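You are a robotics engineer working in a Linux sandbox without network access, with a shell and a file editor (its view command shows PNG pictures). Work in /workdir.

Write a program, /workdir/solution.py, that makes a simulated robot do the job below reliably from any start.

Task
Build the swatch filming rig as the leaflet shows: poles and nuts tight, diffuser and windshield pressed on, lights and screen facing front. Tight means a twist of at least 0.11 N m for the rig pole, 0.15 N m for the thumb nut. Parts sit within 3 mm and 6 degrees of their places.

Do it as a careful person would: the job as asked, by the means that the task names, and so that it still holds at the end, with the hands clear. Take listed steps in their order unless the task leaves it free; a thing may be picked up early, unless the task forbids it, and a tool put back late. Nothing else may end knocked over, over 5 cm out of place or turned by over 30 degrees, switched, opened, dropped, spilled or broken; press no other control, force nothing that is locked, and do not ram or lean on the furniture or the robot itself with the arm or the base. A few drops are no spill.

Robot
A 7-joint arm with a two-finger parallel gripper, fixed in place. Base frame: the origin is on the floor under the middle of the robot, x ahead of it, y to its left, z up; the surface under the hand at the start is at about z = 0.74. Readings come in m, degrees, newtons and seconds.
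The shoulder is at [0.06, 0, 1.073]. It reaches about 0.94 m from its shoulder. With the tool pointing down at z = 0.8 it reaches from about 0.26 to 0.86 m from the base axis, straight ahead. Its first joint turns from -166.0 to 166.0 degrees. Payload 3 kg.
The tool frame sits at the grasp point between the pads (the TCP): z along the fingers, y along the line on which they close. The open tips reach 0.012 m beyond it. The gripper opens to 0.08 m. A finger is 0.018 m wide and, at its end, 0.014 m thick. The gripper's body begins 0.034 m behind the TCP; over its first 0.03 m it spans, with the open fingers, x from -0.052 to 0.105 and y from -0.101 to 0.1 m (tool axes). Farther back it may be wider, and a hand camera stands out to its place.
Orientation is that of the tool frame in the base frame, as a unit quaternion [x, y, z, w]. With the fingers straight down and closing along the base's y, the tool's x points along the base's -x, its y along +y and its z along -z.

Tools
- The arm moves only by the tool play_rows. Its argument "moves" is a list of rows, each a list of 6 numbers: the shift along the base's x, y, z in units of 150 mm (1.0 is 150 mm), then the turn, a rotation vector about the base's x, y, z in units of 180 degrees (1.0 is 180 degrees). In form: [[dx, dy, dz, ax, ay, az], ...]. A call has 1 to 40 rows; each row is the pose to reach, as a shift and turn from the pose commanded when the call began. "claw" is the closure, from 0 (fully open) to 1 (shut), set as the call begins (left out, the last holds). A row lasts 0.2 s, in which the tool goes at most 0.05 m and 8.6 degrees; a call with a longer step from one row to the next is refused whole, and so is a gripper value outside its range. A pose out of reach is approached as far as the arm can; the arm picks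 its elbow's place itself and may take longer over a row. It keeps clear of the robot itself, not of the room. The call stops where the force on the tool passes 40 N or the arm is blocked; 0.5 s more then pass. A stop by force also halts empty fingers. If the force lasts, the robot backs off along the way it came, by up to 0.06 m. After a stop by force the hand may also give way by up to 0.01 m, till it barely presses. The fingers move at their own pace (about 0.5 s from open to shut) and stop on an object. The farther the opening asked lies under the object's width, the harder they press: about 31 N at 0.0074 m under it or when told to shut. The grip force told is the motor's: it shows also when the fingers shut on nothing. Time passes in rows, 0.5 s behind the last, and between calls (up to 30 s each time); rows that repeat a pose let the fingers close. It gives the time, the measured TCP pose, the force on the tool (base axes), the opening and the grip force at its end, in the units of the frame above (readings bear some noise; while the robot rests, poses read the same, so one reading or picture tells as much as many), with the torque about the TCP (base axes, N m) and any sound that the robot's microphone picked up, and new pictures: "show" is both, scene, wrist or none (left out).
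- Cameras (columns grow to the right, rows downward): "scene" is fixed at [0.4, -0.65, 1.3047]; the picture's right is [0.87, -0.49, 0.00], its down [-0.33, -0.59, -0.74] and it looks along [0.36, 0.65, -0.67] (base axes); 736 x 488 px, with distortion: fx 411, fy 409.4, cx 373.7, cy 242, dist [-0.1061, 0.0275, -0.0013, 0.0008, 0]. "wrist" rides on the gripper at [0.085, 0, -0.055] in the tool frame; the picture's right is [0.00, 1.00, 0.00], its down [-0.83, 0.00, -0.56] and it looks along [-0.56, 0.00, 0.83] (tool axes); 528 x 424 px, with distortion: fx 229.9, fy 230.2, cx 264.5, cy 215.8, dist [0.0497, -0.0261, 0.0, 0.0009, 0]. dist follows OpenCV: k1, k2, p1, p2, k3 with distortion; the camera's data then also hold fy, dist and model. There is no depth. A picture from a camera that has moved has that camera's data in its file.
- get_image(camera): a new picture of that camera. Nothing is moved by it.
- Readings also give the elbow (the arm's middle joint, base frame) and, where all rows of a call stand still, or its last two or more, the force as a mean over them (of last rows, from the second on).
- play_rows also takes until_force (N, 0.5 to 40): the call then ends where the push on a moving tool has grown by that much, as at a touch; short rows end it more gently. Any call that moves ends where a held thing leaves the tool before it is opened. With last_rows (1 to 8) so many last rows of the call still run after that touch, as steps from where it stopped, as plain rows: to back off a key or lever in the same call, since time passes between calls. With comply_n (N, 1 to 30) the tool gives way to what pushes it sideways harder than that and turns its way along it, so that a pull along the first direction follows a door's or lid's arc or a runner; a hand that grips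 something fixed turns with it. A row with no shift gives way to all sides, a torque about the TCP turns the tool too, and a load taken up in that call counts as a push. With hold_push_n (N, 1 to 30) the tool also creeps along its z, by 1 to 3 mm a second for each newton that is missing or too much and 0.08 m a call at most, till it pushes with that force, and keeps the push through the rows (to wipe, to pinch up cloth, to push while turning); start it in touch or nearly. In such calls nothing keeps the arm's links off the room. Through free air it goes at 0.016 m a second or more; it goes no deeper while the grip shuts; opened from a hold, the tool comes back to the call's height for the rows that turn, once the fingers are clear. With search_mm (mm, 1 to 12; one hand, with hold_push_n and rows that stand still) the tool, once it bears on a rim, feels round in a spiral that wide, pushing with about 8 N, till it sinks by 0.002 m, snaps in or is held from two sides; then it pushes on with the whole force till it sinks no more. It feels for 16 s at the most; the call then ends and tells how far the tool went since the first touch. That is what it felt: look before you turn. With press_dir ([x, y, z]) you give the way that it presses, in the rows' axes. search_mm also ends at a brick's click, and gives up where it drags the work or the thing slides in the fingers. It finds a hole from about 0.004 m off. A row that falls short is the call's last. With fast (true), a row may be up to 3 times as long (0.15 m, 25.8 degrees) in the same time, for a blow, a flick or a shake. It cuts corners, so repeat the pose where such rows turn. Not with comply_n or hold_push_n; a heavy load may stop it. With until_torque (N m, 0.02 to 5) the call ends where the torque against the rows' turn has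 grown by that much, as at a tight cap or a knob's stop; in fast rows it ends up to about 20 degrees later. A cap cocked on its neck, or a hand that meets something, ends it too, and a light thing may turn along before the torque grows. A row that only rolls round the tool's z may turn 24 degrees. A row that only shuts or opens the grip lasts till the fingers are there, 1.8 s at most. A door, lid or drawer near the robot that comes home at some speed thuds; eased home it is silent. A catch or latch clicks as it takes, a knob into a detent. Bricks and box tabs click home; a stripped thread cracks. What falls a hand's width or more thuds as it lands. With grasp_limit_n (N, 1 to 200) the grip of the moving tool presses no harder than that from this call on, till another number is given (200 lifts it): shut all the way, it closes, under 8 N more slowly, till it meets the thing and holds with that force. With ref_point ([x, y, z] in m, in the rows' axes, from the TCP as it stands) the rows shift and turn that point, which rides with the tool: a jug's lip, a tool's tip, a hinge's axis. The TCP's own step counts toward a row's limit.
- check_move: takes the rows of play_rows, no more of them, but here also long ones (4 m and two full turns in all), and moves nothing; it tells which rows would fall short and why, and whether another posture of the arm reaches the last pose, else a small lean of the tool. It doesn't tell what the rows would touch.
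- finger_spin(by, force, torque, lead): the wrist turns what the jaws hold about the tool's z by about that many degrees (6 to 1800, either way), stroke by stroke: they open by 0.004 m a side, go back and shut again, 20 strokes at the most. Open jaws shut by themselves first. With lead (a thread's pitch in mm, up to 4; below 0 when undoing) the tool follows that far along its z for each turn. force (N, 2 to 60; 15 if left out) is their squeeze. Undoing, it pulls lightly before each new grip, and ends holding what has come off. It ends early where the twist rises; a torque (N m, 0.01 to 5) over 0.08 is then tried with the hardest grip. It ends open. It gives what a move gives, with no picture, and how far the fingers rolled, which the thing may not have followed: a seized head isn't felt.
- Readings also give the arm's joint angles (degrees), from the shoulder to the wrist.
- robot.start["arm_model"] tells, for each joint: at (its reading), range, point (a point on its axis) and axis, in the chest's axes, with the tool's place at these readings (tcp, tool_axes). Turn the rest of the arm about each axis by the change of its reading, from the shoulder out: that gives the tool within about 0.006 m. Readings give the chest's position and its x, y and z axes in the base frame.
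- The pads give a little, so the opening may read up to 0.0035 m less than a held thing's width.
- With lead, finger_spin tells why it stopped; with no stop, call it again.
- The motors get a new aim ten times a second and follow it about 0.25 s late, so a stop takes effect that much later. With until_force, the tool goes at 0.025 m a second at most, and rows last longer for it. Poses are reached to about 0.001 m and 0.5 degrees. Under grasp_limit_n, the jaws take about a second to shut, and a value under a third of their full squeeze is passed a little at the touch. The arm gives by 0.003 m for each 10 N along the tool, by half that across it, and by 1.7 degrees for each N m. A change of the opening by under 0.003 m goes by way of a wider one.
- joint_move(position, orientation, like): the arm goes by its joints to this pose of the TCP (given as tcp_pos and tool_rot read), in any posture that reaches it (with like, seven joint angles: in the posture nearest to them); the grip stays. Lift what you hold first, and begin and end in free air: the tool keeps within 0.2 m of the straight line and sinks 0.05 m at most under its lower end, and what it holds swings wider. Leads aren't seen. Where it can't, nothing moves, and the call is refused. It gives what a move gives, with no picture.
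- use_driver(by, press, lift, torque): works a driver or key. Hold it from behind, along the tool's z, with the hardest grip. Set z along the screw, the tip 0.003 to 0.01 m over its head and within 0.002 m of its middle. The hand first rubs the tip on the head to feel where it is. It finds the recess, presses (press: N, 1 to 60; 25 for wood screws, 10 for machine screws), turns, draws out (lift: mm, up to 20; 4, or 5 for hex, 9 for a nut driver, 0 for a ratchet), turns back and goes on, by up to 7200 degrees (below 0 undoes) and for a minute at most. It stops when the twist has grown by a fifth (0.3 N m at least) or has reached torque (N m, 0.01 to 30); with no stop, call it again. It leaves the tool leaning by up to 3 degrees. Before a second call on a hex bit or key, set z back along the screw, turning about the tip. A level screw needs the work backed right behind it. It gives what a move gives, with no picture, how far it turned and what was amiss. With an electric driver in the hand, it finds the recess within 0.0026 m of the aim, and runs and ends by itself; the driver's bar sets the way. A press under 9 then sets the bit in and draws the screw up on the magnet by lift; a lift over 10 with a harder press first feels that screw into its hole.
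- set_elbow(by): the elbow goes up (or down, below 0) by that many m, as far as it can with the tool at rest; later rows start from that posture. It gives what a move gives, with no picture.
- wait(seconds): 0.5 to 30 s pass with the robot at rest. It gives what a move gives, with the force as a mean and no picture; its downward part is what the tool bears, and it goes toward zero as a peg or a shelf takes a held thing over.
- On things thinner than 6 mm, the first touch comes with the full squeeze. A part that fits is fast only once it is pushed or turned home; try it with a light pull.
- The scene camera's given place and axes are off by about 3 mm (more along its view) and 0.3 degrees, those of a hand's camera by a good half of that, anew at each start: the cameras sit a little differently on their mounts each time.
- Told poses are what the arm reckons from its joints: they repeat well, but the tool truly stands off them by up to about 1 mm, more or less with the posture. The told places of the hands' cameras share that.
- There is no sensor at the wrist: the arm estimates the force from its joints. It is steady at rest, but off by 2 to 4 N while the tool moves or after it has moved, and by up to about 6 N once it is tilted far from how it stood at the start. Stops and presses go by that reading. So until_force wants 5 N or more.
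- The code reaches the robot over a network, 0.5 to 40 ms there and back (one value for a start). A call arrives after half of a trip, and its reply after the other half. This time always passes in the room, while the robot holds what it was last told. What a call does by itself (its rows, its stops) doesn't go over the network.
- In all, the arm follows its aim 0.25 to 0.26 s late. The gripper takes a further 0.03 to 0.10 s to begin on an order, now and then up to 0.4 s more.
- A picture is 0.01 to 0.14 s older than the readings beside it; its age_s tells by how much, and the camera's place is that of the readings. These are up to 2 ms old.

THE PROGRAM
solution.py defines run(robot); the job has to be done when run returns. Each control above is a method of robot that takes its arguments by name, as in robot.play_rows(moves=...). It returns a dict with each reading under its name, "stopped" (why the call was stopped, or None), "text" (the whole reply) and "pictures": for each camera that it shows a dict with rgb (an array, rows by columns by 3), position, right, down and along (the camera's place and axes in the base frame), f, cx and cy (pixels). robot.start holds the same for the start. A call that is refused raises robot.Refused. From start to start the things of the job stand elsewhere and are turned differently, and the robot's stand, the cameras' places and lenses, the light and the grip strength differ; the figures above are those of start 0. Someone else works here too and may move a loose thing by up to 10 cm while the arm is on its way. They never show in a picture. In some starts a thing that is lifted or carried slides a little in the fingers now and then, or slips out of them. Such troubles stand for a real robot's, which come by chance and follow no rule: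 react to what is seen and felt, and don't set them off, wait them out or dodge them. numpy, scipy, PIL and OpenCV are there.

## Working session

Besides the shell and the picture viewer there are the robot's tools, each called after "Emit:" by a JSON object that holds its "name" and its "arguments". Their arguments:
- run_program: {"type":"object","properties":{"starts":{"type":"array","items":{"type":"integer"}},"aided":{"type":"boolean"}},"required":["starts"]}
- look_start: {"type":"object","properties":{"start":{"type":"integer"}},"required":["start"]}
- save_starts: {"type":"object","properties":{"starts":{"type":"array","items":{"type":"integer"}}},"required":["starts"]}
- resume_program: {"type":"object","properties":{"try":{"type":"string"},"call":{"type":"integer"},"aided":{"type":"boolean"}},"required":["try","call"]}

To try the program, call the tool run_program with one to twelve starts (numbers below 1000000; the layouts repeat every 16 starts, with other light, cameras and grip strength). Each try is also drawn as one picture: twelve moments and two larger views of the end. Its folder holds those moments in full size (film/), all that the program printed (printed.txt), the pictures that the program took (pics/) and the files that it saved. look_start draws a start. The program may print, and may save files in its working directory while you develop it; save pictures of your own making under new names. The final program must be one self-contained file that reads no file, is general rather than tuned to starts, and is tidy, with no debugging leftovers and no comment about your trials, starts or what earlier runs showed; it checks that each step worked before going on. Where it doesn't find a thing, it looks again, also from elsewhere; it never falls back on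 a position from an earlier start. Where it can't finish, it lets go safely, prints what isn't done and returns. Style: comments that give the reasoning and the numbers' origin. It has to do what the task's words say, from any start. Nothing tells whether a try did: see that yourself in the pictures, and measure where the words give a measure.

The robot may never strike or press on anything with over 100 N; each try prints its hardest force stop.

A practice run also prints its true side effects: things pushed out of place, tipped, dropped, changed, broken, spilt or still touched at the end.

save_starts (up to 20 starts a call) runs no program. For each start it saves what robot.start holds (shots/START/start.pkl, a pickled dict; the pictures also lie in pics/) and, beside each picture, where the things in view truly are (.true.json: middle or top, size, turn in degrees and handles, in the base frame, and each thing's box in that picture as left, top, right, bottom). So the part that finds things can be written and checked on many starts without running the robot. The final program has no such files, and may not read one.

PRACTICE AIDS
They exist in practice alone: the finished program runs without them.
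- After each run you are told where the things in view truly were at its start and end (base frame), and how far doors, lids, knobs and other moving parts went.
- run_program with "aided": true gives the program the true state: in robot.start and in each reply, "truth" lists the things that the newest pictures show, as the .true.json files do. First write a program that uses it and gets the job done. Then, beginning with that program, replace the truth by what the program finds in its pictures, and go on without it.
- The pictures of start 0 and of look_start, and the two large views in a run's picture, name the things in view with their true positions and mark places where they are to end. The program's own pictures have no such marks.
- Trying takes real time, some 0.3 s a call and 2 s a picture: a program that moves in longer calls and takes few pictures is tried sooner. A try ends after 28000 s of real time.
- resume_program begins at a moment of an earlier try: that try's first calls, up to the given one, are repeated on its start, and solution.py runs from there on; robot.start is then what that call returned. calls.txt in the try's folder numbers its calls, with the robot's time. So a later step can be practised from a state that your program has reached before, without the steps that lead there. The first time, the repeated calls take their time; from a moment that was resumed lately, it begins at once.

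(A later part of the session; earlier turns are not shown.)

```bash
cd /workdir; ls; ls src runs; wc -l src/*.py; cat src/a_geom.py src/b_parts.py
```

```text
devlib.py
ed.py
last.sh
lf.py
lf2.py
lg.sh
mk0.sh
mk1.sh
mont.py
o1.txt
o2.txt
p6.sh
pics
runs
sh.py
shots
solution.py
src
start0
t1.py
t2.py
t3.py
t4.py
t5.py
t6.py
t7.py
t8.py
t9.py
tab.py
worlds.pkl
worlds2.pkl
runs:
002_start13
003_start0
004_start0
005_start1
006_start1
007_start1
008_start1
009_start1
009_start17
010_start16
010_start18
011_start17
011_start19
011_start20
011_start21
011_start22
011_start23
011_start24
011_start25
011_start26
011_start28
011_start29
011_start30
012_start0
012_start13
012_start2
012_start4
013_start4
014_start4
015_start1
015_start13
015_start2
015_start4
016_start13
017_start13

src:
a_geom.py
b_parts.py
base0.py
c_view.py
d_arm.py
dev0.py
dev1.py
e_plan.py
g_build.py
  315 src/a_geom.py
  127 src/b_parts.py
   42 src/base0.py
  165 src/c_view.py
  195 src/d_arm.py
   43 src/dev0.py
   84 src/dev1.py
  243 src/e_plan.py
  202 src/g_build.py
 1416 total
import functools
import itertools
from collections import namedtuple

import cv2
import numpy as np
from scipy import ndimage
from scipy.spatial import KDTree
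from scipy.spatial.transform import Rotation

# Lengths are in mm and angles in degrees, poses are 4 x 4 matrices in the base frame.
TABLE = 740.0
X, Y, Z = np.eye(3)


class Trouble(Exception):
    """A step did not work; the message says what was seen or felt."""


# ----------------------------------------------------------------------------- poses

def unit(v):
    return v / np.maximum(np.linalg.norm(v, axis=-1, keepdims=True), 1e-9)


def norm(v):
    return np.linalg.norm(v, axis=-1)


def dot(a, b):
    return (a * b).sum(-1)


def shift(*offset):
    pose = np.eye(4)
    pose[:3, 3] = np.ravel(offset)
    return pose


def turn(axis, degrees=1.0):
    """A turn by degrees about a unit axis, or by a rotation vector in degrees."""
    pose = np.eye(4)
    pose[:3, :3] = cv2.Rodrigues(np.radians(degrees) * np.asarray(axis, float))[0]
    return pose


def inv(pose):
    return np.linalg.inv(pose)


def carry(pose, points):
    return np.asarray(points, float) @ pose[:3, :3].T + pose[:3, 3]


def carry_each(poses, points):
    """The points as carried by each of the poses: an array of poses by 3 by points."""
    return poses[:, :3, :3] @ points.T + poses[:, :3, 3:]


def rotvec(pose):
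    return Rotation.from_matrix(pose[..., :3, :3]).as_rotvec(degrees=True)


def difference(a, b):
    """The shift and the rotation vector (base axes) that lead from pose a to pose b."""
    return b[:3, 3] - a[:3, 3], rotvec(b @ inv(a))


def nudged(pose, offset, rotation, about=None):
    about = pose[:3, 3] if about is None else about
    return shift(about + offset) @ turn(rotation) @ shift(-about) @ pose


def angle(a, b):
    return np.degrees(np.arccos(np.clip(dot(unit(a), unit(b)), -1, 1)))


def bearing(v):
    return np.degrees(np.arctan2(v[..., 1], v[..., 0]))


def wrap(degrees):
    return (degrees + 180) % 360 - 180


def spread(low, high, step):
    return np.linspace(low, high, max(2, int(np.ceil((high - low) / step)) + 1))


# ----------------------------------------------------------------------------- solids
# One model of each thing serves for finding it, for measuring it and for keeping clear of it.
# Edges are cut into strokes of a few points each; averaging along a stroke tames the grain.

STROKE = 4

# The way in which red, green and blue change on stepping off each paint, where that is sure.
FADES = {"dark": (1, 1, 1), "cream": (-1, -1, -1), "red": (-2, 1, 1), "pink": (-1, 1, 0),
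         "blue": (1, 0, -1), "yellow": (-1, -1, 2), "orange": (-1, 0, 1)}


def strokes(count):
    """Fractions of an edge's length, as count strokes."""
    return ((np.arange(count * STROKE) + 0.5) / (count * STROKE)).reshape(count, STROKE, 1)


def slab(origin, ray, low, high):
    """From where to where along a ray one coordinate lies between low and high."""
    ray = np.where(np.abs(ray) < 1e-9, 1e-9, ray)
    a, b = (low - origin) / ray, (high - origin) / ray
    return np.minimum(a, b), np.maximum(a, b)


def outside(excess):
    """Signed distance from the amounts by which points exceed a solid's bounds."""
    return norm(np.maximum(excess, 0)) + np.minimum(excess.max(-1), 0)


class Box:
    """A block; each extent is (low, high), or one number for a width about zero."""

    def __init__(self, x, y, z, paint=None, bevel=0.8):
        spans = [(-s / 2, s / 2) if np.isscalar(s) else sorted(s) for s in (x, y, z)]
        self.low, self.high = np.array(spans, float).T
        self.middle, self.half = (self.low + self.high) / 2, (self.high - self.low) / 2
        self.paint, self.bevel = paint, bevel

    def edges(self):
        """Yields strokes with the normals of the two faces that meet there."""
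        for k in range(3):
            along, first, second = np.roll(np.eye(3), -k, 0)
            reach = self.half[k] - min(1.5, self.half[k] / 2)
            run = (2 * strokes(int(np.clip(round(reach / 4.5), 1, 8))) - 1) * reach * along
            for a, b in itertools.product((first, -first), (second, -second)):
                yield self.middle + (a + b) * self.half + run, a, b

    def flanks(self, eye):
        return []

    def skin(self, step):
        """Yields points on the surface with their normals."""
        for k in range(3):
            for side in (-1, 1):
                axes = [spread(low, high, step) for low, high in zip(self.low, self.high)]
                axes[k] = [self.middle[k] + side * self.half[k]]
                yield np.stack(np.meshgrid(*axes), -1).reshape(-1, 3), side * np.eye(3)[k]

    def distance(self, points):
        return outside(np.abs(points - self.middle) - self.half)

    def blocks(self, eye, rays, grow):
        enter, leave = slab(eye, rays, self.low - grow, self.high + grow)
        return np.maximum(enter.max(-1), 0) < np.minimum(leave.min(-1), 1)


class Round:
    """A solid turned about z from (radius, height) pairs, with a bore right through if given."""

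    def __init__(self, profile, paint=None, at=(0, 0), bore=0.0, bevel=0.4):
        self.radii, self.heights = np.array(profile, float).T
        self.at = np.array([*at, 0.0])
        self.paint, self.bore, self.bevel = paint, bore, bevel
        self.low, self.high = (self.at + side * self.radii.max() * (X + Y) + self.heights[end] * Z
                               for side, end in ((-1, 0), (1, -1)))

    @staticmethod
    def spokes(turns):
        return np.cos(2 * np.pi * turns) * X + np.sin(2 * np.pi * turns) * Y

    def edges(self):
        for end, cap in ((0, -Z), (-1, Z)):
            for radius, side in ((self.radii[end], 1), (self.bore, -1)):
                if radius > 1.5:
                    out = self.spokes(strokes(int(np.clip(1.2 * radius, 6, 28))))
                    yield self.at + radius * out + self.heights[end] * Z, cap, side * out

    def flanks(self, eye):
        """Yields the strokes where the line of sight grazes the wall, with the wall's normals."""
        eye = eye - self.at
        for r0, r1, z0, z1 in zip(self.radii, self.radii[1:], self.heights, self.heights[1:]):
            part = 0.05 + 0.9 * strokes(int(np.ceil((z1 - z0) / 11)))
            radius, z, slope = r0 + (r1 - r0) * part, z0 + (z1 - z0) * part, (r0 - r1) / (z1 - z0)
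            cosine = (radius + slope * (z - eye[2])) / max(norm(eye[:2]), 1e-6)
            if np.abs(cosine).max() < 0.95 and z1 - z0 > 1.2:
                for side in (-1, 1):
                    out = self.spokes(bearing(eye) / 360 + side * np.arccos(cosine) / (2 * np.pi))
                    yield self.at + radius * out + z * Z, unit(out + slope * Z)

    def skin(self, step):
        def ring(radius):
            count = max(1, int(2 * np.pi * radius / step) + 1)
            return self.spokes(np.arange(count)[:, None] / count)

        for z in spread(self.heights[0], self.heights[-1], step):
            for radius, side in ((np.interp(z, self.heights, self.radii), 1), (self.bore, -1)):
                if radius:
                    yield self.at + radius * ring(radius) + z * Z, side * ring(radius)
        for end, cap in ((0, -Z), (-1, Z)):
            for radius in spread(self.bore, self.radii[end], step)[bool(self.bore):-1]:
                yield self.at + radius * ring(radius) + self.heights[end] * Z, cap

    def distance(self, points):
        radius, z = norm(points[..., :2] - self.at[:2]), points[..., 2]
        radial = radius - np.interp(z, self.heights, self.radii)
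        if self.bore:
            radial = np.maximum(radial, self.bore - radius)
        return outside(np.stack([radial, np.maximum(self.heights[0] - z, z - self.heights[-1])], -1))

    def blocks(self, eye, rays, grow):
        eye = eye - self.at
        square = np.maximum(dot(rays[..., :2], rays[..., :2]), 1e-9)
        nearest = -dot(rays[..., :2], eye[:2]) / square
        miss = dot(eye[:2], eye[:2]) - nearest ** 2 * square

        def chord(radius):
            half = np.sqrt(np.maximum(radius ** 2 - miss, 0) / square)
            return nearest - half, nearest + half

        hit = np.zeros(rays.shape[:-1], bool)
        for k in range(len(self.radii) - 1):
            # A cone counts as its outer cylinder when grown, as its inner one when shrunk.
            radius = (max if grow > 0 else min)(self.radii[k:k + 2]) + grow
            low, high = slab(eye[2], rays[..., 2], self.heights[k] - grow, self.heights[k + 1] + grow)
            enter, leave = chord(radius)
            enter, leave = np.maximum(np.maximum(enter, low), 0), np.minimum(np.minimum(leave, high), 1)
            into, out_of = chord(self.bore and self.bore - grow)
            hit |= (enter < leave) & ~((into <= enter) & (leave <= out_of))
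        return hit


def rim(width, depth, at):
    """The mouth of an oblong pocket in a top face, as strokes with their faces' normals."""
    for along, across, length, span in ((X, Y, width, depth), (Y, X, depth, width)):
        run = (strokes(int(np.clip(round(length / 12), 1, 4))) - 0.5) * (length - 2) * along
        for side in (-1, 1):
            yield np.array(at) + run + side * span / 2 * across, Z, -side * across


class Shape:
    """A rigid thing made of solids, with further edges (marks) that have no bulk."""

    def __init__(self, *solids, marks=(), step=4.0):
        self.solids = solids
        edges, skin = [], []
        for index, solid in enumerate(solids):
            def exposed(points):
                gaps = [other.distance(points) for other in solids if other is not solid]
                return np.min(gaps + [np.ones(points.shape[:-1])], 0) > 0.3

            for points, a, b in solid.edges():
                edge = np.stack(np.broadcast_arrays(points, a, b, solid.bevel, FADES.get(solid.paint, 0)), 1)
                edges.append(edge[exposed(points).all(1)])
            for points, normals in solid.skin(step):
                skin.append(np.stack(np.broadcast_arrays(points, normals, index), 1)[exposed(points)])
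        edges += [np.stack(np.broadcast_arrays(*edge, 0, 0), 1) for mark in marks for edge in mark]
        self.edges = np.concatenate(edges).transpose(1, 0, 2, 3)
        self.points, self.normals, owner = np.concatenate(skin).transpose(1, 0, 2)
        self.paints = np.array([solid.paint or "" for solid in solids])[owner[:, 0].astype(int)]
        self.middle = (self.points.min(0) + self.points.max(0)) / 2
        self.radius = norm(self.points - self.middle).max()
        self.bounds = np.array([(solid.low, solid.high) for solid in solids])
        self.corners = np.array([c for box in self.bounds for c in itertools.product(*box.T)])

    def distance(self, points):
        return np.min([solid.distance(points) for solid in self.solids], 0)

    def blocks(self, eye, points, grow):
        """Whether the thing, grown by so much, stands between the eye and each point."""
        return np.any([solid.blocks(eye, points - eye, grow) for solid in self.solids], 0)

    def outline(self, eye):
        """The strokes seen from eye: points, direction across, fade, and which form the silhouette."""
        points, a, b, bevel, fade = self.edges
        sight = unit(points - eye)
        facing_a, facing_b = -dot(a, sight).mean(1), -dot(b, sight).mean(1)
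        outer = facing_a * facing_b < 0
        across = unit(np.cross(np.cross(a, b), sight))
        across *= np.where(dot(across, a + b).sum(1) < 0, -1, 1)[:, None, None]
        points = points + bevel * (np.where(outer[:, None, None], across, unit(a + b)) - a - b)
        keep = outer | (np.minimum(facing_a, facing_b) > 0.2)
        found = [(points[keep], across[keep], fade[keep, 0], outer[keep])]
        for solid in self.solids:
            found += [(p, n, np.ones((len(p), 3)) * FADES.get(solid.paint, 0), np.ones(len(p), bool))
                      for p, n in solid.flanks(eye)]
        points, across, fade, outer = (np.concatenate(column) for column in zip(*found))
        seen = ~self.blocks(eye, points, -0.6).any(1)
        points, across, fade, outer = points[seen], across[seen], fade[seen], outer[seen]
        before_itself = self.blocks(eye, 2 * (points + 1.5 * across) - eye, -0.1).any(1)
        return points, across, fade, outer & ~before_itself


class Body:
    """A shape at a pose."""

    def __init__(self, shape, pose):
        self.shape, self.pose = shape, pose

    @property
    def middle(self):
        return carry(self.pose, self.shape.middle)

    @property
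    def points(self):
        return carry(self.pose, self.shape.points)

    def distance(self, points):
        return self.shape.distance(carry(inv(self.pose), points))

    def blocks(self, eye, points, grow):
        rays = points - eye
        along = np.clip(dot(rays, self.middle - eye) / dot(rays, rays), 0, 1)
        near = norm(eye + along[..., None] * rays - self.middle) < self.shape.radius + grow
        if near.any():
            back = inv(self.pose)
            near[near] = self.shape.blocks(carry(back, eye), carry(back, points[near]), grow)
        return near


# ----------------------------------------------------------------------------- the kit
# Sizes are measured on close pictures of the parts. A part's x runs to the right and its y to
# the back as the leaflet draws it, z up from its lowest face; the two rings have z along the
# direction in which they shine.

# Where a part may be pinched: closing axis, width there, points between the pads, reluctance.
Grip = namedtuple("Grip", "axis width anchors cost", defaults=[0.0])
# How a part may be found: the axis that points up, and how high it stands in which holder.
Rest = namedtuple("Rest", "up height holder", defaults=[0.0, None])


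class Kind(Shape):
    """A kind of part. turns: in how many turns about z it fits alike. steady: how it may be set down."""

    def __init__(self, name, *solids, rests=(Rest(Z),), steady=(), grips=(), rough=(), turns=1, **more):
        super().__init__(*solids, **more)
        self.name, self.rests, self.steady, self.grips, self.rough = name, rests, steady, grips, rough
        self.alike = np.array([turn(Z, 360 * k / turns) for k in range(turns)])

    def resting(self, up, height=0.0):
        """Its pose when it rests over the base frame's origin with the given axis up."""
        pose = turn(X, 180) if up[2] < 0 else turn(np.cross(up, Z), 90)
        x, y, _ = carry(pose, self.middle)
        return shift(-x, -y, TABLE + height - carry(pose, self.points)[:, 2].min()) @ pose


def rests(*ups):
    return [Rest(up) for up in ups]


DECK = 24.0                     # height of the foot's top
STUD_X, STUD_Y = 95.0, 30.0     # the foot's two studs
POLE_BODY = 75.0
BAR_TOP = 16.0
SOCKET_X = 60.0                 # the bar's outer sockets; a third lies between them
PEG, PEG_LENGTH = 11.4, 12.0    # the square peg of the microphone and both lights
RING_PEG_END = 147.0            # from the ring light's centre
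ROUND = 24                      # the turns in which a round part is tried

PARTS_BLOCK = Shape(Box((-83, 27), 44, (-6, 12), "wood"))
FILTER_HOLDER = Shape(Box(60, 40, (-4, 14), "wood"))
PHONE_STAND = Shape(Box(100, 46, (-6, 20), "wood"))
REMOTE_HOLDER = Shape(Box(50, 40, (-4, 12), "wood"))

FOOT = Kind(
    "rig foot", Box(230, 120, (0, DECK), "dark", 1.0),
    *[Round([(3, DECK), (3, 32), (2.2, 33)], at=(x, STUD_Y)) for x in (-STUD_X, STUD_X)],
    marks=[rim(62, 25, (0, 20, DECK - 0.5)), rim(76, 11, (0, -40, DECK - 0.5)), rim(32, 12, (80, -30, DECK - 0.5))],
    step=6)
POLE = Kind(
    "rig pole", Round([(11, 0), (11, POLE_BODY)], "metal"), Round([(3, POLE_BODY), (3, 98), (2, 99)]),
    rests=rests(Z, X), steady=[Z], turns=ROUND, grips=[Grip(Y, 22, [66 * Z, 52 * Z])])
BATTERY = Kind(
    "battery pack", Box(60, 23, (0, 34), "white", 1.0), rests=rests(Z, Y, X), steady=[Z], turns=2,
    grips=[Grip(Y, 23, [20 * Z]), Grip(X, 60, [20 * Z], 0.5)])
BAR = Kind(
    "cross bar", Box(220, 26, (0, BAR_TOP), "dark", 1.0),
    marks=[rim(12.5, 12.5, (x, 0, BAR_TOP - 0.5)) for x in (-SOCKET_X, 0, SOCKET_X)],
    rough=[(shift(by * Y), 66) for by in (-20, 20)],
    rests=rests(Z, -Z, Y), steady=[Z, Y], turns=2,
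    grips=[Grip(Y, 26, [8 * Z]), Grip(Y, 26, [(-30, 0, 8), (30, 0, 8)], 1.0)])
NUT = Kind(
    "thumb nut", Round([(12.9, 0), (12.9, 15)], "red"), rests=rests(Z, -Z, X), steady=[Z, X], turns=ROUND,
    grips=[Grip(Y, 25.5, [7.5 * Z])])
MICROPHONE = Kind(
    "microphone", Box(PEG, PEG, (0, PEG_LENGTH), bevel=0.5), Round([(10.4, PEG_LENGTH), (10.4, 44)], "blue"),
    Round([(7.9, 44), (7.9, 63), (5, 68)], "metal"), rests=[Rest(Z), Rest(X), Rest(Z, 6)], steady=[Z], turns=4,
    grips=[Grip(turn(Z, by)[:3, 0], 20.8, [34 * Z]) for by in range(0, 90, 15)])
FILL_LIGHT = Kind(
    "fill light", Box(PEG, PEG, (0, PEG_LENGTH), bevel=0.5), Round([(8.5, PEG_LENGTH), (8.5, 30)]),
    Box(39.6, (-8.2, 13.8), (30, 70), "dark", 1.0),
    *[Box((20 * side, 23 * side), (-16, 2), (30, 70), "dark", 0.4) for side in (-1, 1)],
    *[Box((16.3 * side, 20 * side), (-16, -13), (30, 70), "dark", 0.4) for side in (-1, 1)],
    Box(40, (-16, -8), (30, 33), "dark", 0.4),
    rests=[Rest(Z, 6, PARTS_BLOCK), *rests(-Y, Y, X, -X, -Z, Z)], steady=[-Y, Y],
    grips=[Grip(X, 46, [(0, -6, 54)])])
FILTER = Kind(
    "colour filter", Box(38, 3, (0, 50), "orange", 0.3), rests=[Rest(Z, 4, FILTER_HOLDER), Rest(Y)], steady=[Y],
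    turns=2, grips=[Grip(Y, 3, [42 * Z]), Grip(X, 38, [42 * Z], 2.0)])
WINDSHIELD = Kind(
    "foam windshield", Round([(12, 0), (13, 3), (14.2, 17), (13.2, 28), (9, 33.5), (1, 35)], "pink"),
    rests=rests(Z, X), steady=[Z], turns=ROUND, grips=[Grip(Y, 28, [17 * Z])])
RING_LIGHT = Kind(
    "ring light", Round([(62, 0), (62, 18)], "dark", bore=40),
    Box(22, (PEG_LENGTH - RING_PEG_END, -60), (1, 17), "dark"),
    Box(PEG, (-RING_PEG_END, PEG_LENGTH - RING_PEG_END), (9 - PEG / 2, 9 + PEG / 2), bevel=0.5),
    Round([(60, 18), (60, 18.5)], "cream", bore=40.5, bevel=0), rests=rests(Z, -Z), steady=[Z, -Z],
    grips=[Grip(X, 22, [(0, -78, 9), (0, -90, 9)]), Grip(X, 22, [(-51, 0, 9), (51, 0, 9)], 1.0)])
DIFFUSER = Kind(
    "diffuser ring", Round([(59, 0), (59, 11)], "white", bore=41), steady=[Z], turns=ROUND,
    grips=[Grip(X, 18, [(50, 0, 5.5)])])
REMOTE = Kind(
    "shutter remote", Box(30, 9, (0, 50), "yellow"),
    rests=[Rest(Z), Rest(Z, 4, REMOTE_HOLDER), *rests(-Y, Y, X, -X)], steady=[Z],
    rough=[(turn(Z, by), 32) for by in (-40, -20, 20, 40)], grips=[Grip(X, 30, [36 * Z]), Grip(Y, 9.5, [40 * Z], 1.0)])
PHONE = Kind(
    "phone", Box(74, 9, (0, 146), "phone", 1.0), rests=[Rest(Z, 6, PHONE_STAND), *rests(-Y, Y)], steady=[-Y],
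    grips=[Grip(X, 74, [125 * Z, 105 * Z]), Grip(Y, 9, [125 * Z], 1.0)])

# The leaflet is a board that leans back by 30 degrees; its frame lies in the board.
LEAFLET = Shape(Box(420, (0, 3), (0, 304), bevel=0), step=8)
LEANING = shift(0, 0, TABLE + 1.5) @ turn(X, -30)

# One step of the leaflet. seat: the part's place in the foot's frame. guides: what it has to
# meet. entry: how far it slides from the first touch to its seat. torque: how tight, in N m.
Step = namedtuple("Step", "name kind seat guides entry torque", defaults=[0.0])
BAR_SEAT = shift(0, STUD_Y, DECK + POLE_BODY)
SOCKET = BAR_SEAT @ shift(0, 0, BAR_TOP - PEG_LENGTH)
RING_SEAT = SOCKET @ shift(0, 9, RING_PEG_END) @ turn(X, 90)
# Within a panel of the leaflet the low part comes first, as the tall ones would be in the hand's way.
STEPS = [
    Step("battery pack", BATTERY, shift(0, 20, 12), ["foot"], 12),
    Step("left pole", POLE, shift(-STUD_X, STUD_Y, DECK), ["foot"], 9, 0.2),
    Step("right pole", POLE, shift(STUD_X, STUD_Y, DECK), ["foot"], 9, 0.2),
    Step("cross bar", BAR, BAR_SEAT, ["left pole", "right pole"], 24),
    Step("left nut", NUT, BAR_SEAT @ shift(-STUD_X, 0, BAR_TOP), ["left pole", "cross bar"], 8, 0.23),
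    Step("right nut", NUT, BAR_SEAT @ shift(STUD_X, 0, BAR_TOP), ["right pole", "cross bar"], 8, 0.23),
    Step("fill light", FILL_LIGHT, SOCKET @ shift(SOCKET_X, 0, 0), ["cross bar"], PEG_LENGTH),
    Step("microphone", MICROPHONE, SOCKET @ shift(-SOCKET_X, 0, 0), ["cross bar"], PEG_LENGTH),
    Step("colour filter", FILTER, SOCKET @ shift(SOCKET_X, -10.5, 33), ["fill light"], 37),
    Step("windshield", WINDSHIELD, SOCKET @ shift(-SOCKET_X, 0, 44), ["microphone"], 24),
    Step("ring light", RING_LIGHT, RING_SEAT, ["cross bar"], PEG_LENGTH),
    Step("diffuser", DIFFUSER, RING_SEAT @ shift(0, 0, 18.5), ["ring light"], 4),
    Step("shutter remote", REMOTE, shift(80, -30, 10), ["foot"], 14),
    Step("phone", PHONE, shift(0, -40, 6), ["foot"], 18)]
```

```bash
cd /workdir; cat src/c_view.py src/d_arm.py
```

```text
# ----------------------------------------------------------------------------- pictures

class Mount:
    """Where a camera sits on its carrier (the tool or the base): as told, and the error found in that."""

    def __init__(self, picture, carrier):
        told = shift(1000 * np.asarray(picture["position"]))
        axes = np.array([picture[name] for name in ("right", "down", "along")], float).T
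        told[:3, :3] = Rotation.from_matrix(axes).as_matrix()
        self.told, self.error = inv(carrier) @ told, np.eye(4)


class View:
    """One picture. Its place is reckoned from the tool's pose, so that eye and hand share one error."""

    def __init__(self, picture, mount, carrier, covers=()):
        self.mount, self.carrier, self.covers = mount, carrier, list(covers)
        self.focal = np.array([picture["f"], picture.get("fy", picture["f"])])
        self.centre = np.array([picture["cx"], picture["cy"]])
        self.dist = picture.get("dist", np.zeros(5))
        rgb = np.asarray(picture["rgb"], np.float32)
        self.size = np.array(rgb.shape[1::-1])
        few = cv2.blur(rgb, (5, 5))[:2 * len(rgb) // 3:4, ::4].reshape(-1, 3)
        level = few.min(1)
        self.rgb = rgb / np.median(few[level >= np.percentile(level, 70)], 0)

    @property
    def pose(self):
        return self.carrier @ self.mount.told @ self.mount.error

    @property
    def eye(self):
        return self.pose[:3, 3]

    def project(self, points):
        """Pixels of base-frame points (OpenCV's lens model); far off the picture if out of view."""
        local = carry(inv(self.pose), points)
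        depth = np.maximum(local[..., 2], 1e-3)
        x, y = np.clip(local[..., 0] / depth, -9, 9), np.clip(local[..., 1] / depth, -9, 9)
        k1, k2, p1, p2, k3 = self.dist
        r = x * x + y * y
        gain = 1 + r * (k1 + r * (k2 + r * k3))
        bent = np.stack([x * gain + 2 * p1 * x * y + p2 * (r + 2 * x * x),
                         y * gain + 2 * p2 * x * y + p1 * (r + 2 * y * y)], -1)
        return np.where(r[..., None] < 2.6, bent * self.focal + self.centre, -999).astype(np.float32)

    def sees(self, points, others=(), margin=3):
        pixels = self.project(points)
        seen = ((pixels > margin) & (pixels < self.size - 1 - margin)).all(-1)
        for body in [*self.covers, *others]:
            if seen.any():
                seen[seen] = ~body.blocks(self.eye, points[seen] + 3 * unit(self.eye - points[seen]), 1.2)
        return seen

    def sample(self, points, image=None):
        pixels = self.project(points)
        image = self.rgb if image is None else image
        values = cv2.remap(image, pixels.reshape(len(pixels), -1, 2), None, cv2.INTER_LINEAR,
                           borderMode=cv2.BORDER_REPLICATE)
        return values.reshape(pixels.shape[:-1] + image.shape[2:])


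class Edges:
    """How the colour changes across a body's strokes, up to reach pixels to either side."""

    STEP = 0.5

    def __init__(self, body, views, others, reach):
        self.offsets = np.arange(-reach, reach + 0.01, self.STEP)
        columns = []
        for index, view in enumerate(views):
            points, across, fade, outer = body.shape.outline(carry(inv(body.pose), view.eye))
            points, across = carry(body.pose, points), across @ body.pose[:3, :3].T
            seen = view.sees(points, [other for other in others if other is not body]).all(1)
            if seen.any():
                points, across = points[seen], across[seen]
                pixel = 1 / np.maximum(norm(view.project(points + across) - view.project(points)).mean(1), 0.05)
                line = points[:, :, None] + across[:, :, None] * np.outer(pixel, self.offsets)[:, None, :, None]
                columns.append((points.mean(1), unit(across.mean(1)), outer[seen], pixel,
                                np.full(len(points), index), view.sample(line).mean(1), fade[seen]))
        self.count = sum(len(column[0]) for column in columns)
        if self.count:
            self.points, self.across, self.outer, self.pixel, self.view, colours, fade = (
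                np.concatenate(column) for column in zip(*columns))
            slope = ndimage.gaussian_filter1d(colours, 0.6 / self.STEP, 1, order=1, mode="nearest")
            self.slope = norm(slope) / self.STEP / np.sqrt(3) * np.where(dot(slope, fade[:, None]) < 0, 0.15, 1)

    def strength(self):
        # A step of 2 % of the table's brightness per pixel is about where grain ends.
        return self.slope ** 2 / (self.slope ** 2 + 0.02 ** 2)

    def nearest(self, width):
        """Offset (pixels) and strength of the likeliest step within about width of each stroke."""
        before, here, after = self.slope[:, :-2], self.slope[:, 1:-1], self.slope[:, 2:]
        likely = here * ((here >= before) & (here > after)) * np.exp(-0.5 * (self.offsets[1:-1] / width) ** 2)
        best = (np.arange(self.count), likely.argmax(1))
        bend = np.maximum(2 * here[best] - before[best] - after[best], 1e-9)
        between = np.clip((after[best] - before[best]) / (2 * bend), -0.5, 0.5)
        return self.offsets[1:-1][best[1]] + between * self.STEP, self.strength()[:, 1:-1][best] * (likely[best] > 0)

    def levers(self, about, axes=np.eye(3)):
        """Pixels that each stroke moves per mm of shift and per degree of turn about a point."""
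        spin = np.radians(np.cross(self.points - about, self.across))
        return np.hstack([self.across @ axes, spin @ axes]) / self.pixel[:, None]

    def pulls(self, width):
        """Offsets with their weights for least squares."""
        offset, strength = self.nearest(width)
        return offset, strength * np.where(self.outer, 1, 0.2) / (1 + (2 * offset / width) ** 2) ** 2 / 0.4 ** 2


def fit(bodies, views, slack, others=(), axes=np.eye(3), about=None, widths=(4, 2.5, 1.5, 1.2, 1.0)):
    """Moves bodies as one onto their edges; returns how far they went, and how sure that is.

    slack says how far they may be off. All three are 3 shifts and 3 turns along the given axes.
    """
    about = np.mean([body.middle for body in bodies], 0) if about is None else about
    normal = prior = np.diag(1 / np.maximum(np.array(slack, float), 1e-3) ** 2)
    starts, moved = [body.pose for body in bodies], np.zeros(6)
    for width in widths:
        normal, pull = prior.copy(), -prior @ moved
        for view in views:
            sums = np.zeros((6, 7))
            for body in bodies:
                edges = Edges(body, [view], [*bodies, *others], np.ceil(2 * width) + 2)
                if edges.count:
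                    offset, weight = edges.pulls(width)
                    levers = edges.levers(about + axes @ moved[:3], axes)
                    sums += levers.T * weight @ np.c_[levers, offset]
            # However many edges a picture has, it tells no more than is known of its camera's pose.
            doubt = np.repeat([0.15 + norm(view.eye - about) / 1000, 0.07], 3) ** 2
            sums = np.linalg.solve(np.eye(6) + sums[:, :6] * doubt, sums)
            normal, pull = normal + sums[:, :6], pull + sums[:, 6]
        moved += np.linalg.solve(normal, pull)
        for body, start in zip(bodies, starts):
            body.pose = nudged(start, axes @ moved[:3], axes @ moved[3:], about)
    return moved, normal


def calibrate(bodies, views, widths=(5, 3, 2, 1.5, 1.0, 1.0)):
    """Corrects the camera's mount, in place, so that resting bodies agree between the views."""
    mount = views[0].mount.error
    for width in widths:
        size = 6 + 6 * len(bodies)
        stiffness = 1 / np.array([2, 2, 3, 0.2, 0.2, 0.2] + [50, 50, 0.5, 0.1, 0.1, 20] * len(bodies)) ** 2
        moved = np.zeros(size)
        moved[:6] = np.r_[mount[:3, 3], rotvec(mount)]
        normal, pull = np.diag(stiffness), np.zeros(size)
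        for k, body in enumerate(bodies, 1):
            moved[6 * k + 2:6 * k + 5] = body.pose[2, 3] - TABLE, *np.degrees(np.cross(Z, body.pose[:3, 2]))[:2]
            for view in views:
                edges = Edges(body, [view], bodies, np.ceil(2 * width) + 2)
                if edges.count:
                    offset, weight = edges.pulls(width)
                    levers = np.zeros((edges.count, size))
                    levers[:, :6] = -edges.levers(view.eye, view.pose[:3, :3])
                    levers[:, 6 * k:6 * k + 6] = edges.levers(body.middle)
                    normal += levers.T * weight @ levers
                    pull += levers.T @ (weight * offset)
        step = np.linalg.solve(normal, pull - stiffness * moved).reshape(-1, 2, 3)
        mount[:] = mount @ shift(step[0, 0]) @ turn(step[0, 1])
        for body, (offset, rotation) in zip(bodies, step[1:]):
            body.pose = nudged(body.pose, offset, rotation, body.middle)


# ----------------------------------------------------------------------------- the arm

DOWN = np.diag([-1.0, 1.0, -1.0, 1.0])      # fingers down, the camera looking along +x
FULL_GAP = 80.0
# The links' lengths, read off arm_model, and the elbow's angle when the wrist is farthest out.
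UPPER_ARM, FOREARM, ELBOW_ASIDE, WRIST_ASIDE, WRIST_BACK = 316.0, 384.0, 82.5, 88.0, 207.0
STRETCHED = 26.8


@functools.cache
def hand_shape(gap):
    """The hand in the tool frame: four blocks for the fingers, then the body, camera and flange."""
    fingers = [Box(width, (side * (gap / 2 + inner), side * (gap / 2 + outer)), z)
               for width, inner, outer, z in ((18, 0, 15, (-6, 12)), (21, 6, 25, (-34, -6))) for side in (-1, 1)]
    return Shape(*fingers, Box(34, 204, (-50, -34)), Box(54, 208, (-100, -50)), Box((-52, 0), 44, (-100, -44)),
                 Box((68, 112), 44, (-90, -44)), Box((0, 85), 30, (-105, -70)), Box((-88, 45), 90, (-165, -100)),
                 step=100)


@functools.cache
def hand_in_view(gap):
    return Shape(*hand_shape(gap).solids[:6], step=100)


class Kinematics:
    """The arm's geometry, worked out for many postures (rows of seven joint angles) at once."""

    def __init__(self, start):
        model, chest = start["arm_model"], 1000 * np.array(start["chest position"])
        self.zero, self.limits = np.array(model["at"]), np.array(model["range"]).T
        self.points, self.axes = chest + 1000 * np.array(model["point"]), unit(np.array(model["axis"]))
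        self.tool = told_pose(start)
        self.shoulder = self.points[0]

    def forward(self, postures):
        """The tool's poses, and each joint's point and axis."""
        link, points, axes = np.tile(np.eye(4), (len(postures), 1, 1)), [], []
        for point, axis, change in zip(self.points, self.axes, np.radians(postures - self.zero).T):
            points.append(link[:, :3, :3] @ point + link[:, :3, 3])
            axes.append(link[:, :3, :3] @ axis)
            twist = np.zeros((4, 4))
            twist[:3, :3], twist[:3, 3] = np.cross(np.eye(3), axis), np.cross(point, axis)
            change = change[:, None, None]
            link = link @ (np.eye(4) + np.sin(change) * twist + (1 - np.cos(change)) * (twist @ twist))
        return link @ self.tool, np.stack(points, 1), np.stack(axes, 1)

    def linearised(self, postures, poses):
        """The Jacobians and what is missing to the poses; 300 mm count as much as a radian."""
        tool, points, axes = self.forward(postures)
        jacobian = np.concatenate([np.cross(axes, tool[:, None, :3, 3] - points) / 300, axes], 2)
        spin = np.cross(tool[:, :3, :3], poses[:, :3, :3], axis=1).sum(2) / 2
        return jacobian.transpose(0, 2, 1), np.hstack([(poses - tool)[:, :3, 3] / 300, spin])

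    def follow(self, poses, near, spared=()):
        """Postures for the poses near the given ones, with their ease; a spared joint moves little."""
        poses = np.reshape(poses, (-1, 4, 4))
        postures = np.zeros((len(poses), 7)) + near
        tool = self.forward(postures)[0]
        postures[:, 6] += bearing((tool.transpose(0, 2, 1) @ poses)[:, :2, 0])
        give = np.where(np.isin(np.arange(7), spared), 0.05, 1)[:, None]
        busy = np.arange(len(poses))
        for _ in range(25):
            jacobian, error = self.linearised(postures[busy], poses[busy])
            back = give * jacobian.transpose(0, 2, 1)
            step = np.degrees(back @ np.linalg.solve(jacobian @ back + 2e-3 * np.eye(6), error[..., None]))[..., 0]
            postures[busy] += step / np.maximum(np.abs(step).max(1, keepdims=True) / 20, 1)
            postures[:, :6] = np.clip(postures[:, :6], *self.limits[:, :6])
            postures[:, 3] = np.maximum(postures[:, 3], STRETCHED)
            busy = busy[norm(error) > 2e-4]
            if not len(busy):
                break
        middle = self.limits[:, 6].mean()
        postures[:, 6] = middle + wrap(postures[:, 6] - middle)
        reached = np.abs(self.forward(postures)[0] - poses).max(1) @ [40, 40, 40, 1] < 0.8
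        return postures, np.where(reached, self.ease(postures), -1)

    def every_posture(self, poses):
        """All postures for each pose, by steps of the last joint; NaN where there is none."""
        x, y, ahead, tcp = (poses[:, None, :3, k] for k in range(4))
        roll = np.radians(np.repeat(spread(*self.limits[:, 6], 7), 2))[:, None]
        side = np.cos(roll) * y + np.sin(roll) * x
        out = np.cross(ahead, side)
        span = tcp - WRIST_BACK * ahead - WRIST_ASIDE * out - self.shoulder
        upper, lower = np.hypot([UPPER_ARM, FOREARM], ELBOW_ASIDE)
        with np.errstate(invalid="ignore"):
            elbow = np.radians(STRETCHED) + np.arccos((dot(span, span) - upper ** 2 - lower ** 2) / (2 * upper * lower))
            along = FOREARM + UPPER_ARM * np.cos(elbow) + ELBOW_ASIDE * np.sin(elbow)
            pitch = np.arctan2(dot(span, out), dot(span, ahead)) + np.resize([-1, 1], len(roll)) * np.arccos(
                along / np.hypot(dot(span, out), dot(span, ahead)))
        forearm = np.cos(pitch)[..., None] * ahead + np.sin(pitch)[..., None] * out
        under = unit(along[..., None] * forearm - span)
        hinge = np.cross(forearm, under)
        up = np.cos(elbow)[..., None] * forearm - np.sin(elbow)[..., None] * under
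        lean = np.cross(Z, up)
        lean = unit(lean) * np.sign(dot(lean, hinge))[..., None]

        def about(axis, a, b):
            return np.arctan2(dot(axis, np.cross(a, b)), dot(a, b))

        return np.degrees(np.stack(np.broadcast_arrays(
            about(Z, Y, lean), about(lean, Z, up), about(up, lean, hinge), elbow, about(forearm, hinge, side),
            pitch, roll[:, 0]), -1))

    def ease(self, postures):
        """1 or more well inside the arm's range, 0 at a joint's end or at full stretch."""
        room = np.minimum(postures - self.limits[0], self.limits[1] - postures) / [20, 15, 20, 10, 15, 15, 15]
        return np.nan_to_num(np.minimum(room.min(-1), (postures[..., 3] - STRETCHED) / 30), nan=-1)

    def inverse(self, poses):
        """Postures and their ease: elbow straight up where that will do, else swung aside."""
        poses = np.reshape(poses, (-1, 4, 4))
        toward = bearing(poses[:, :3, 3] - WRIST_BACK * poses[:, :3, 2] - self.shoulder)
        postures, ease = self.follow(poses, np.outer(toward, np.eye(7)[0]) + [0, 25, 0, 85, 0, 60, 0], spared=2)
        hard = np.flatnonzero(ease < 0.6)
        others = self.every_posture(poses[hard])
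        aside = np.abs(np.sin(np.radians(others[..., 1])) * np.sin(np.radians(others[..., 2])))
        easy = np.minimum(self.ease(others), 0.9) * np.nan_to_num(1 - 0.7 * aside ** 2 - np.abs(others[..., 4]) / 1000)
        for k, options, rated in zip(hard, others, easy):
            if rated.max() > max(ease[k], 0):
                postures[k], ease[k] = options[rated.argmax()], rated.max()
        return postures, ease

    def balls(self, postures):
        """Centres and radii of balls that hold the forearm and the wrist."""
        _, points, axes = self.forward(postures)
        wrist, forearm, side, tool = points[:, 5], axes[:, 4], axes[:, 5], axes[:, 6]
        head = points[:, 6] + dot(wrist - points[:, 6], tool)[:, None] * tool
        centres = [head - 30 * tool, head + 20 * tool, wrist, wrist + 75 * side, wrist + 80 * side - 70 * forearm,
                   wrist + 60 * side - 140 * forearm, *[wrist - back * forearm for back in (200, 260, 320, 384)]]
        return np.stack(centres, 1), np.array([55, 52, 58, 58, 45, 45, 62, 62, 65, 70])


def told_pose(reply):
    pose = shift(1000 * np.array(reply["tcp_pos"]))
    pose[:3, :3] = Rotation.from_quat(reply["tool_rot"]).as_matrix()
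    return pose


def line(start, end, step=45.0, turn_step=8.0):
    """Poses along a straight move, within what one row may do (50 mm, 8.6 degrees)."""
    offset, rotation = difference(start, end)
    count = int(np.ceil(max(norm(offset) / step, norm(rotation) / turn_step, 1)))
    return [nudged(start, offset * k / count, rotation * k / count) for k in range(1, count + 1)]


class Arm:
    """The robot's controls in this program's units. aim is the pose last commanded."""

    def __init__(self, robot):
        self.robot = robot
        self.take(robot.start)
        self.aim = self.pose

    def take(self, reply):
        self.reply, self.text = reply, reply["text"]
        self.pose = told_pose(reply)
        self.gap = 1000 * reply["finger_gap"]
        self.force = np.array(reply.get("mean force", reply["wrist_force"]))
        self.joints = np.array(reply["joint angles"])

    def arrived(self, pose):
        offset, rotation = difference(self.pose, pose)
        there = not self.reply["stopped"] and norm(offset) < 4 and norm(rotation) < 2.5
        self.aim = pose if there else self.pose
        return there

    def play(self, poses, gap=None, **options):
        """Goes through the poses; tells whether the arm got to the end of them."""
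        if gap is not None:
            options["claw"] = float(np.clip(1 - gap / FULL_GAP, 0, 1))
        for first in range(0, len(poses), 40):
            part = poses[first:first + 40]
            rows = [(np.concatenate(difference(self.aim, pose)) / np.repeat([150, 180], 3)).tolist() for pose in part]
            self.take(self.robot.play_rows(moves=rows, **options))
            if not self.arrived(part[-1]):
                return False
        return True

    def swing(self, pose, posture):
        """Goes to a pose by the joints, ending in the given posture."""
        self.take(self.robot.joint_move(
            position=(pose[:3, 3] / 1000).tolist(), like=posture.tolist(),
            orientation=Rotation.from_matrix(pose[:3, :3]).as_quat().tolist()))
        return self.arrived(pose)

    def move(self, pose, step=45.0, **options):
        return self.play(line(self.aim, pose, step), **options)

    def move_by(self, offset, step=45.0, **options):
        return self.move(shift(offset) @ self.aim, step, **options)

    def stay(self, rows=1, **options):
        return self.play([self.aim] * rows, **options)
```

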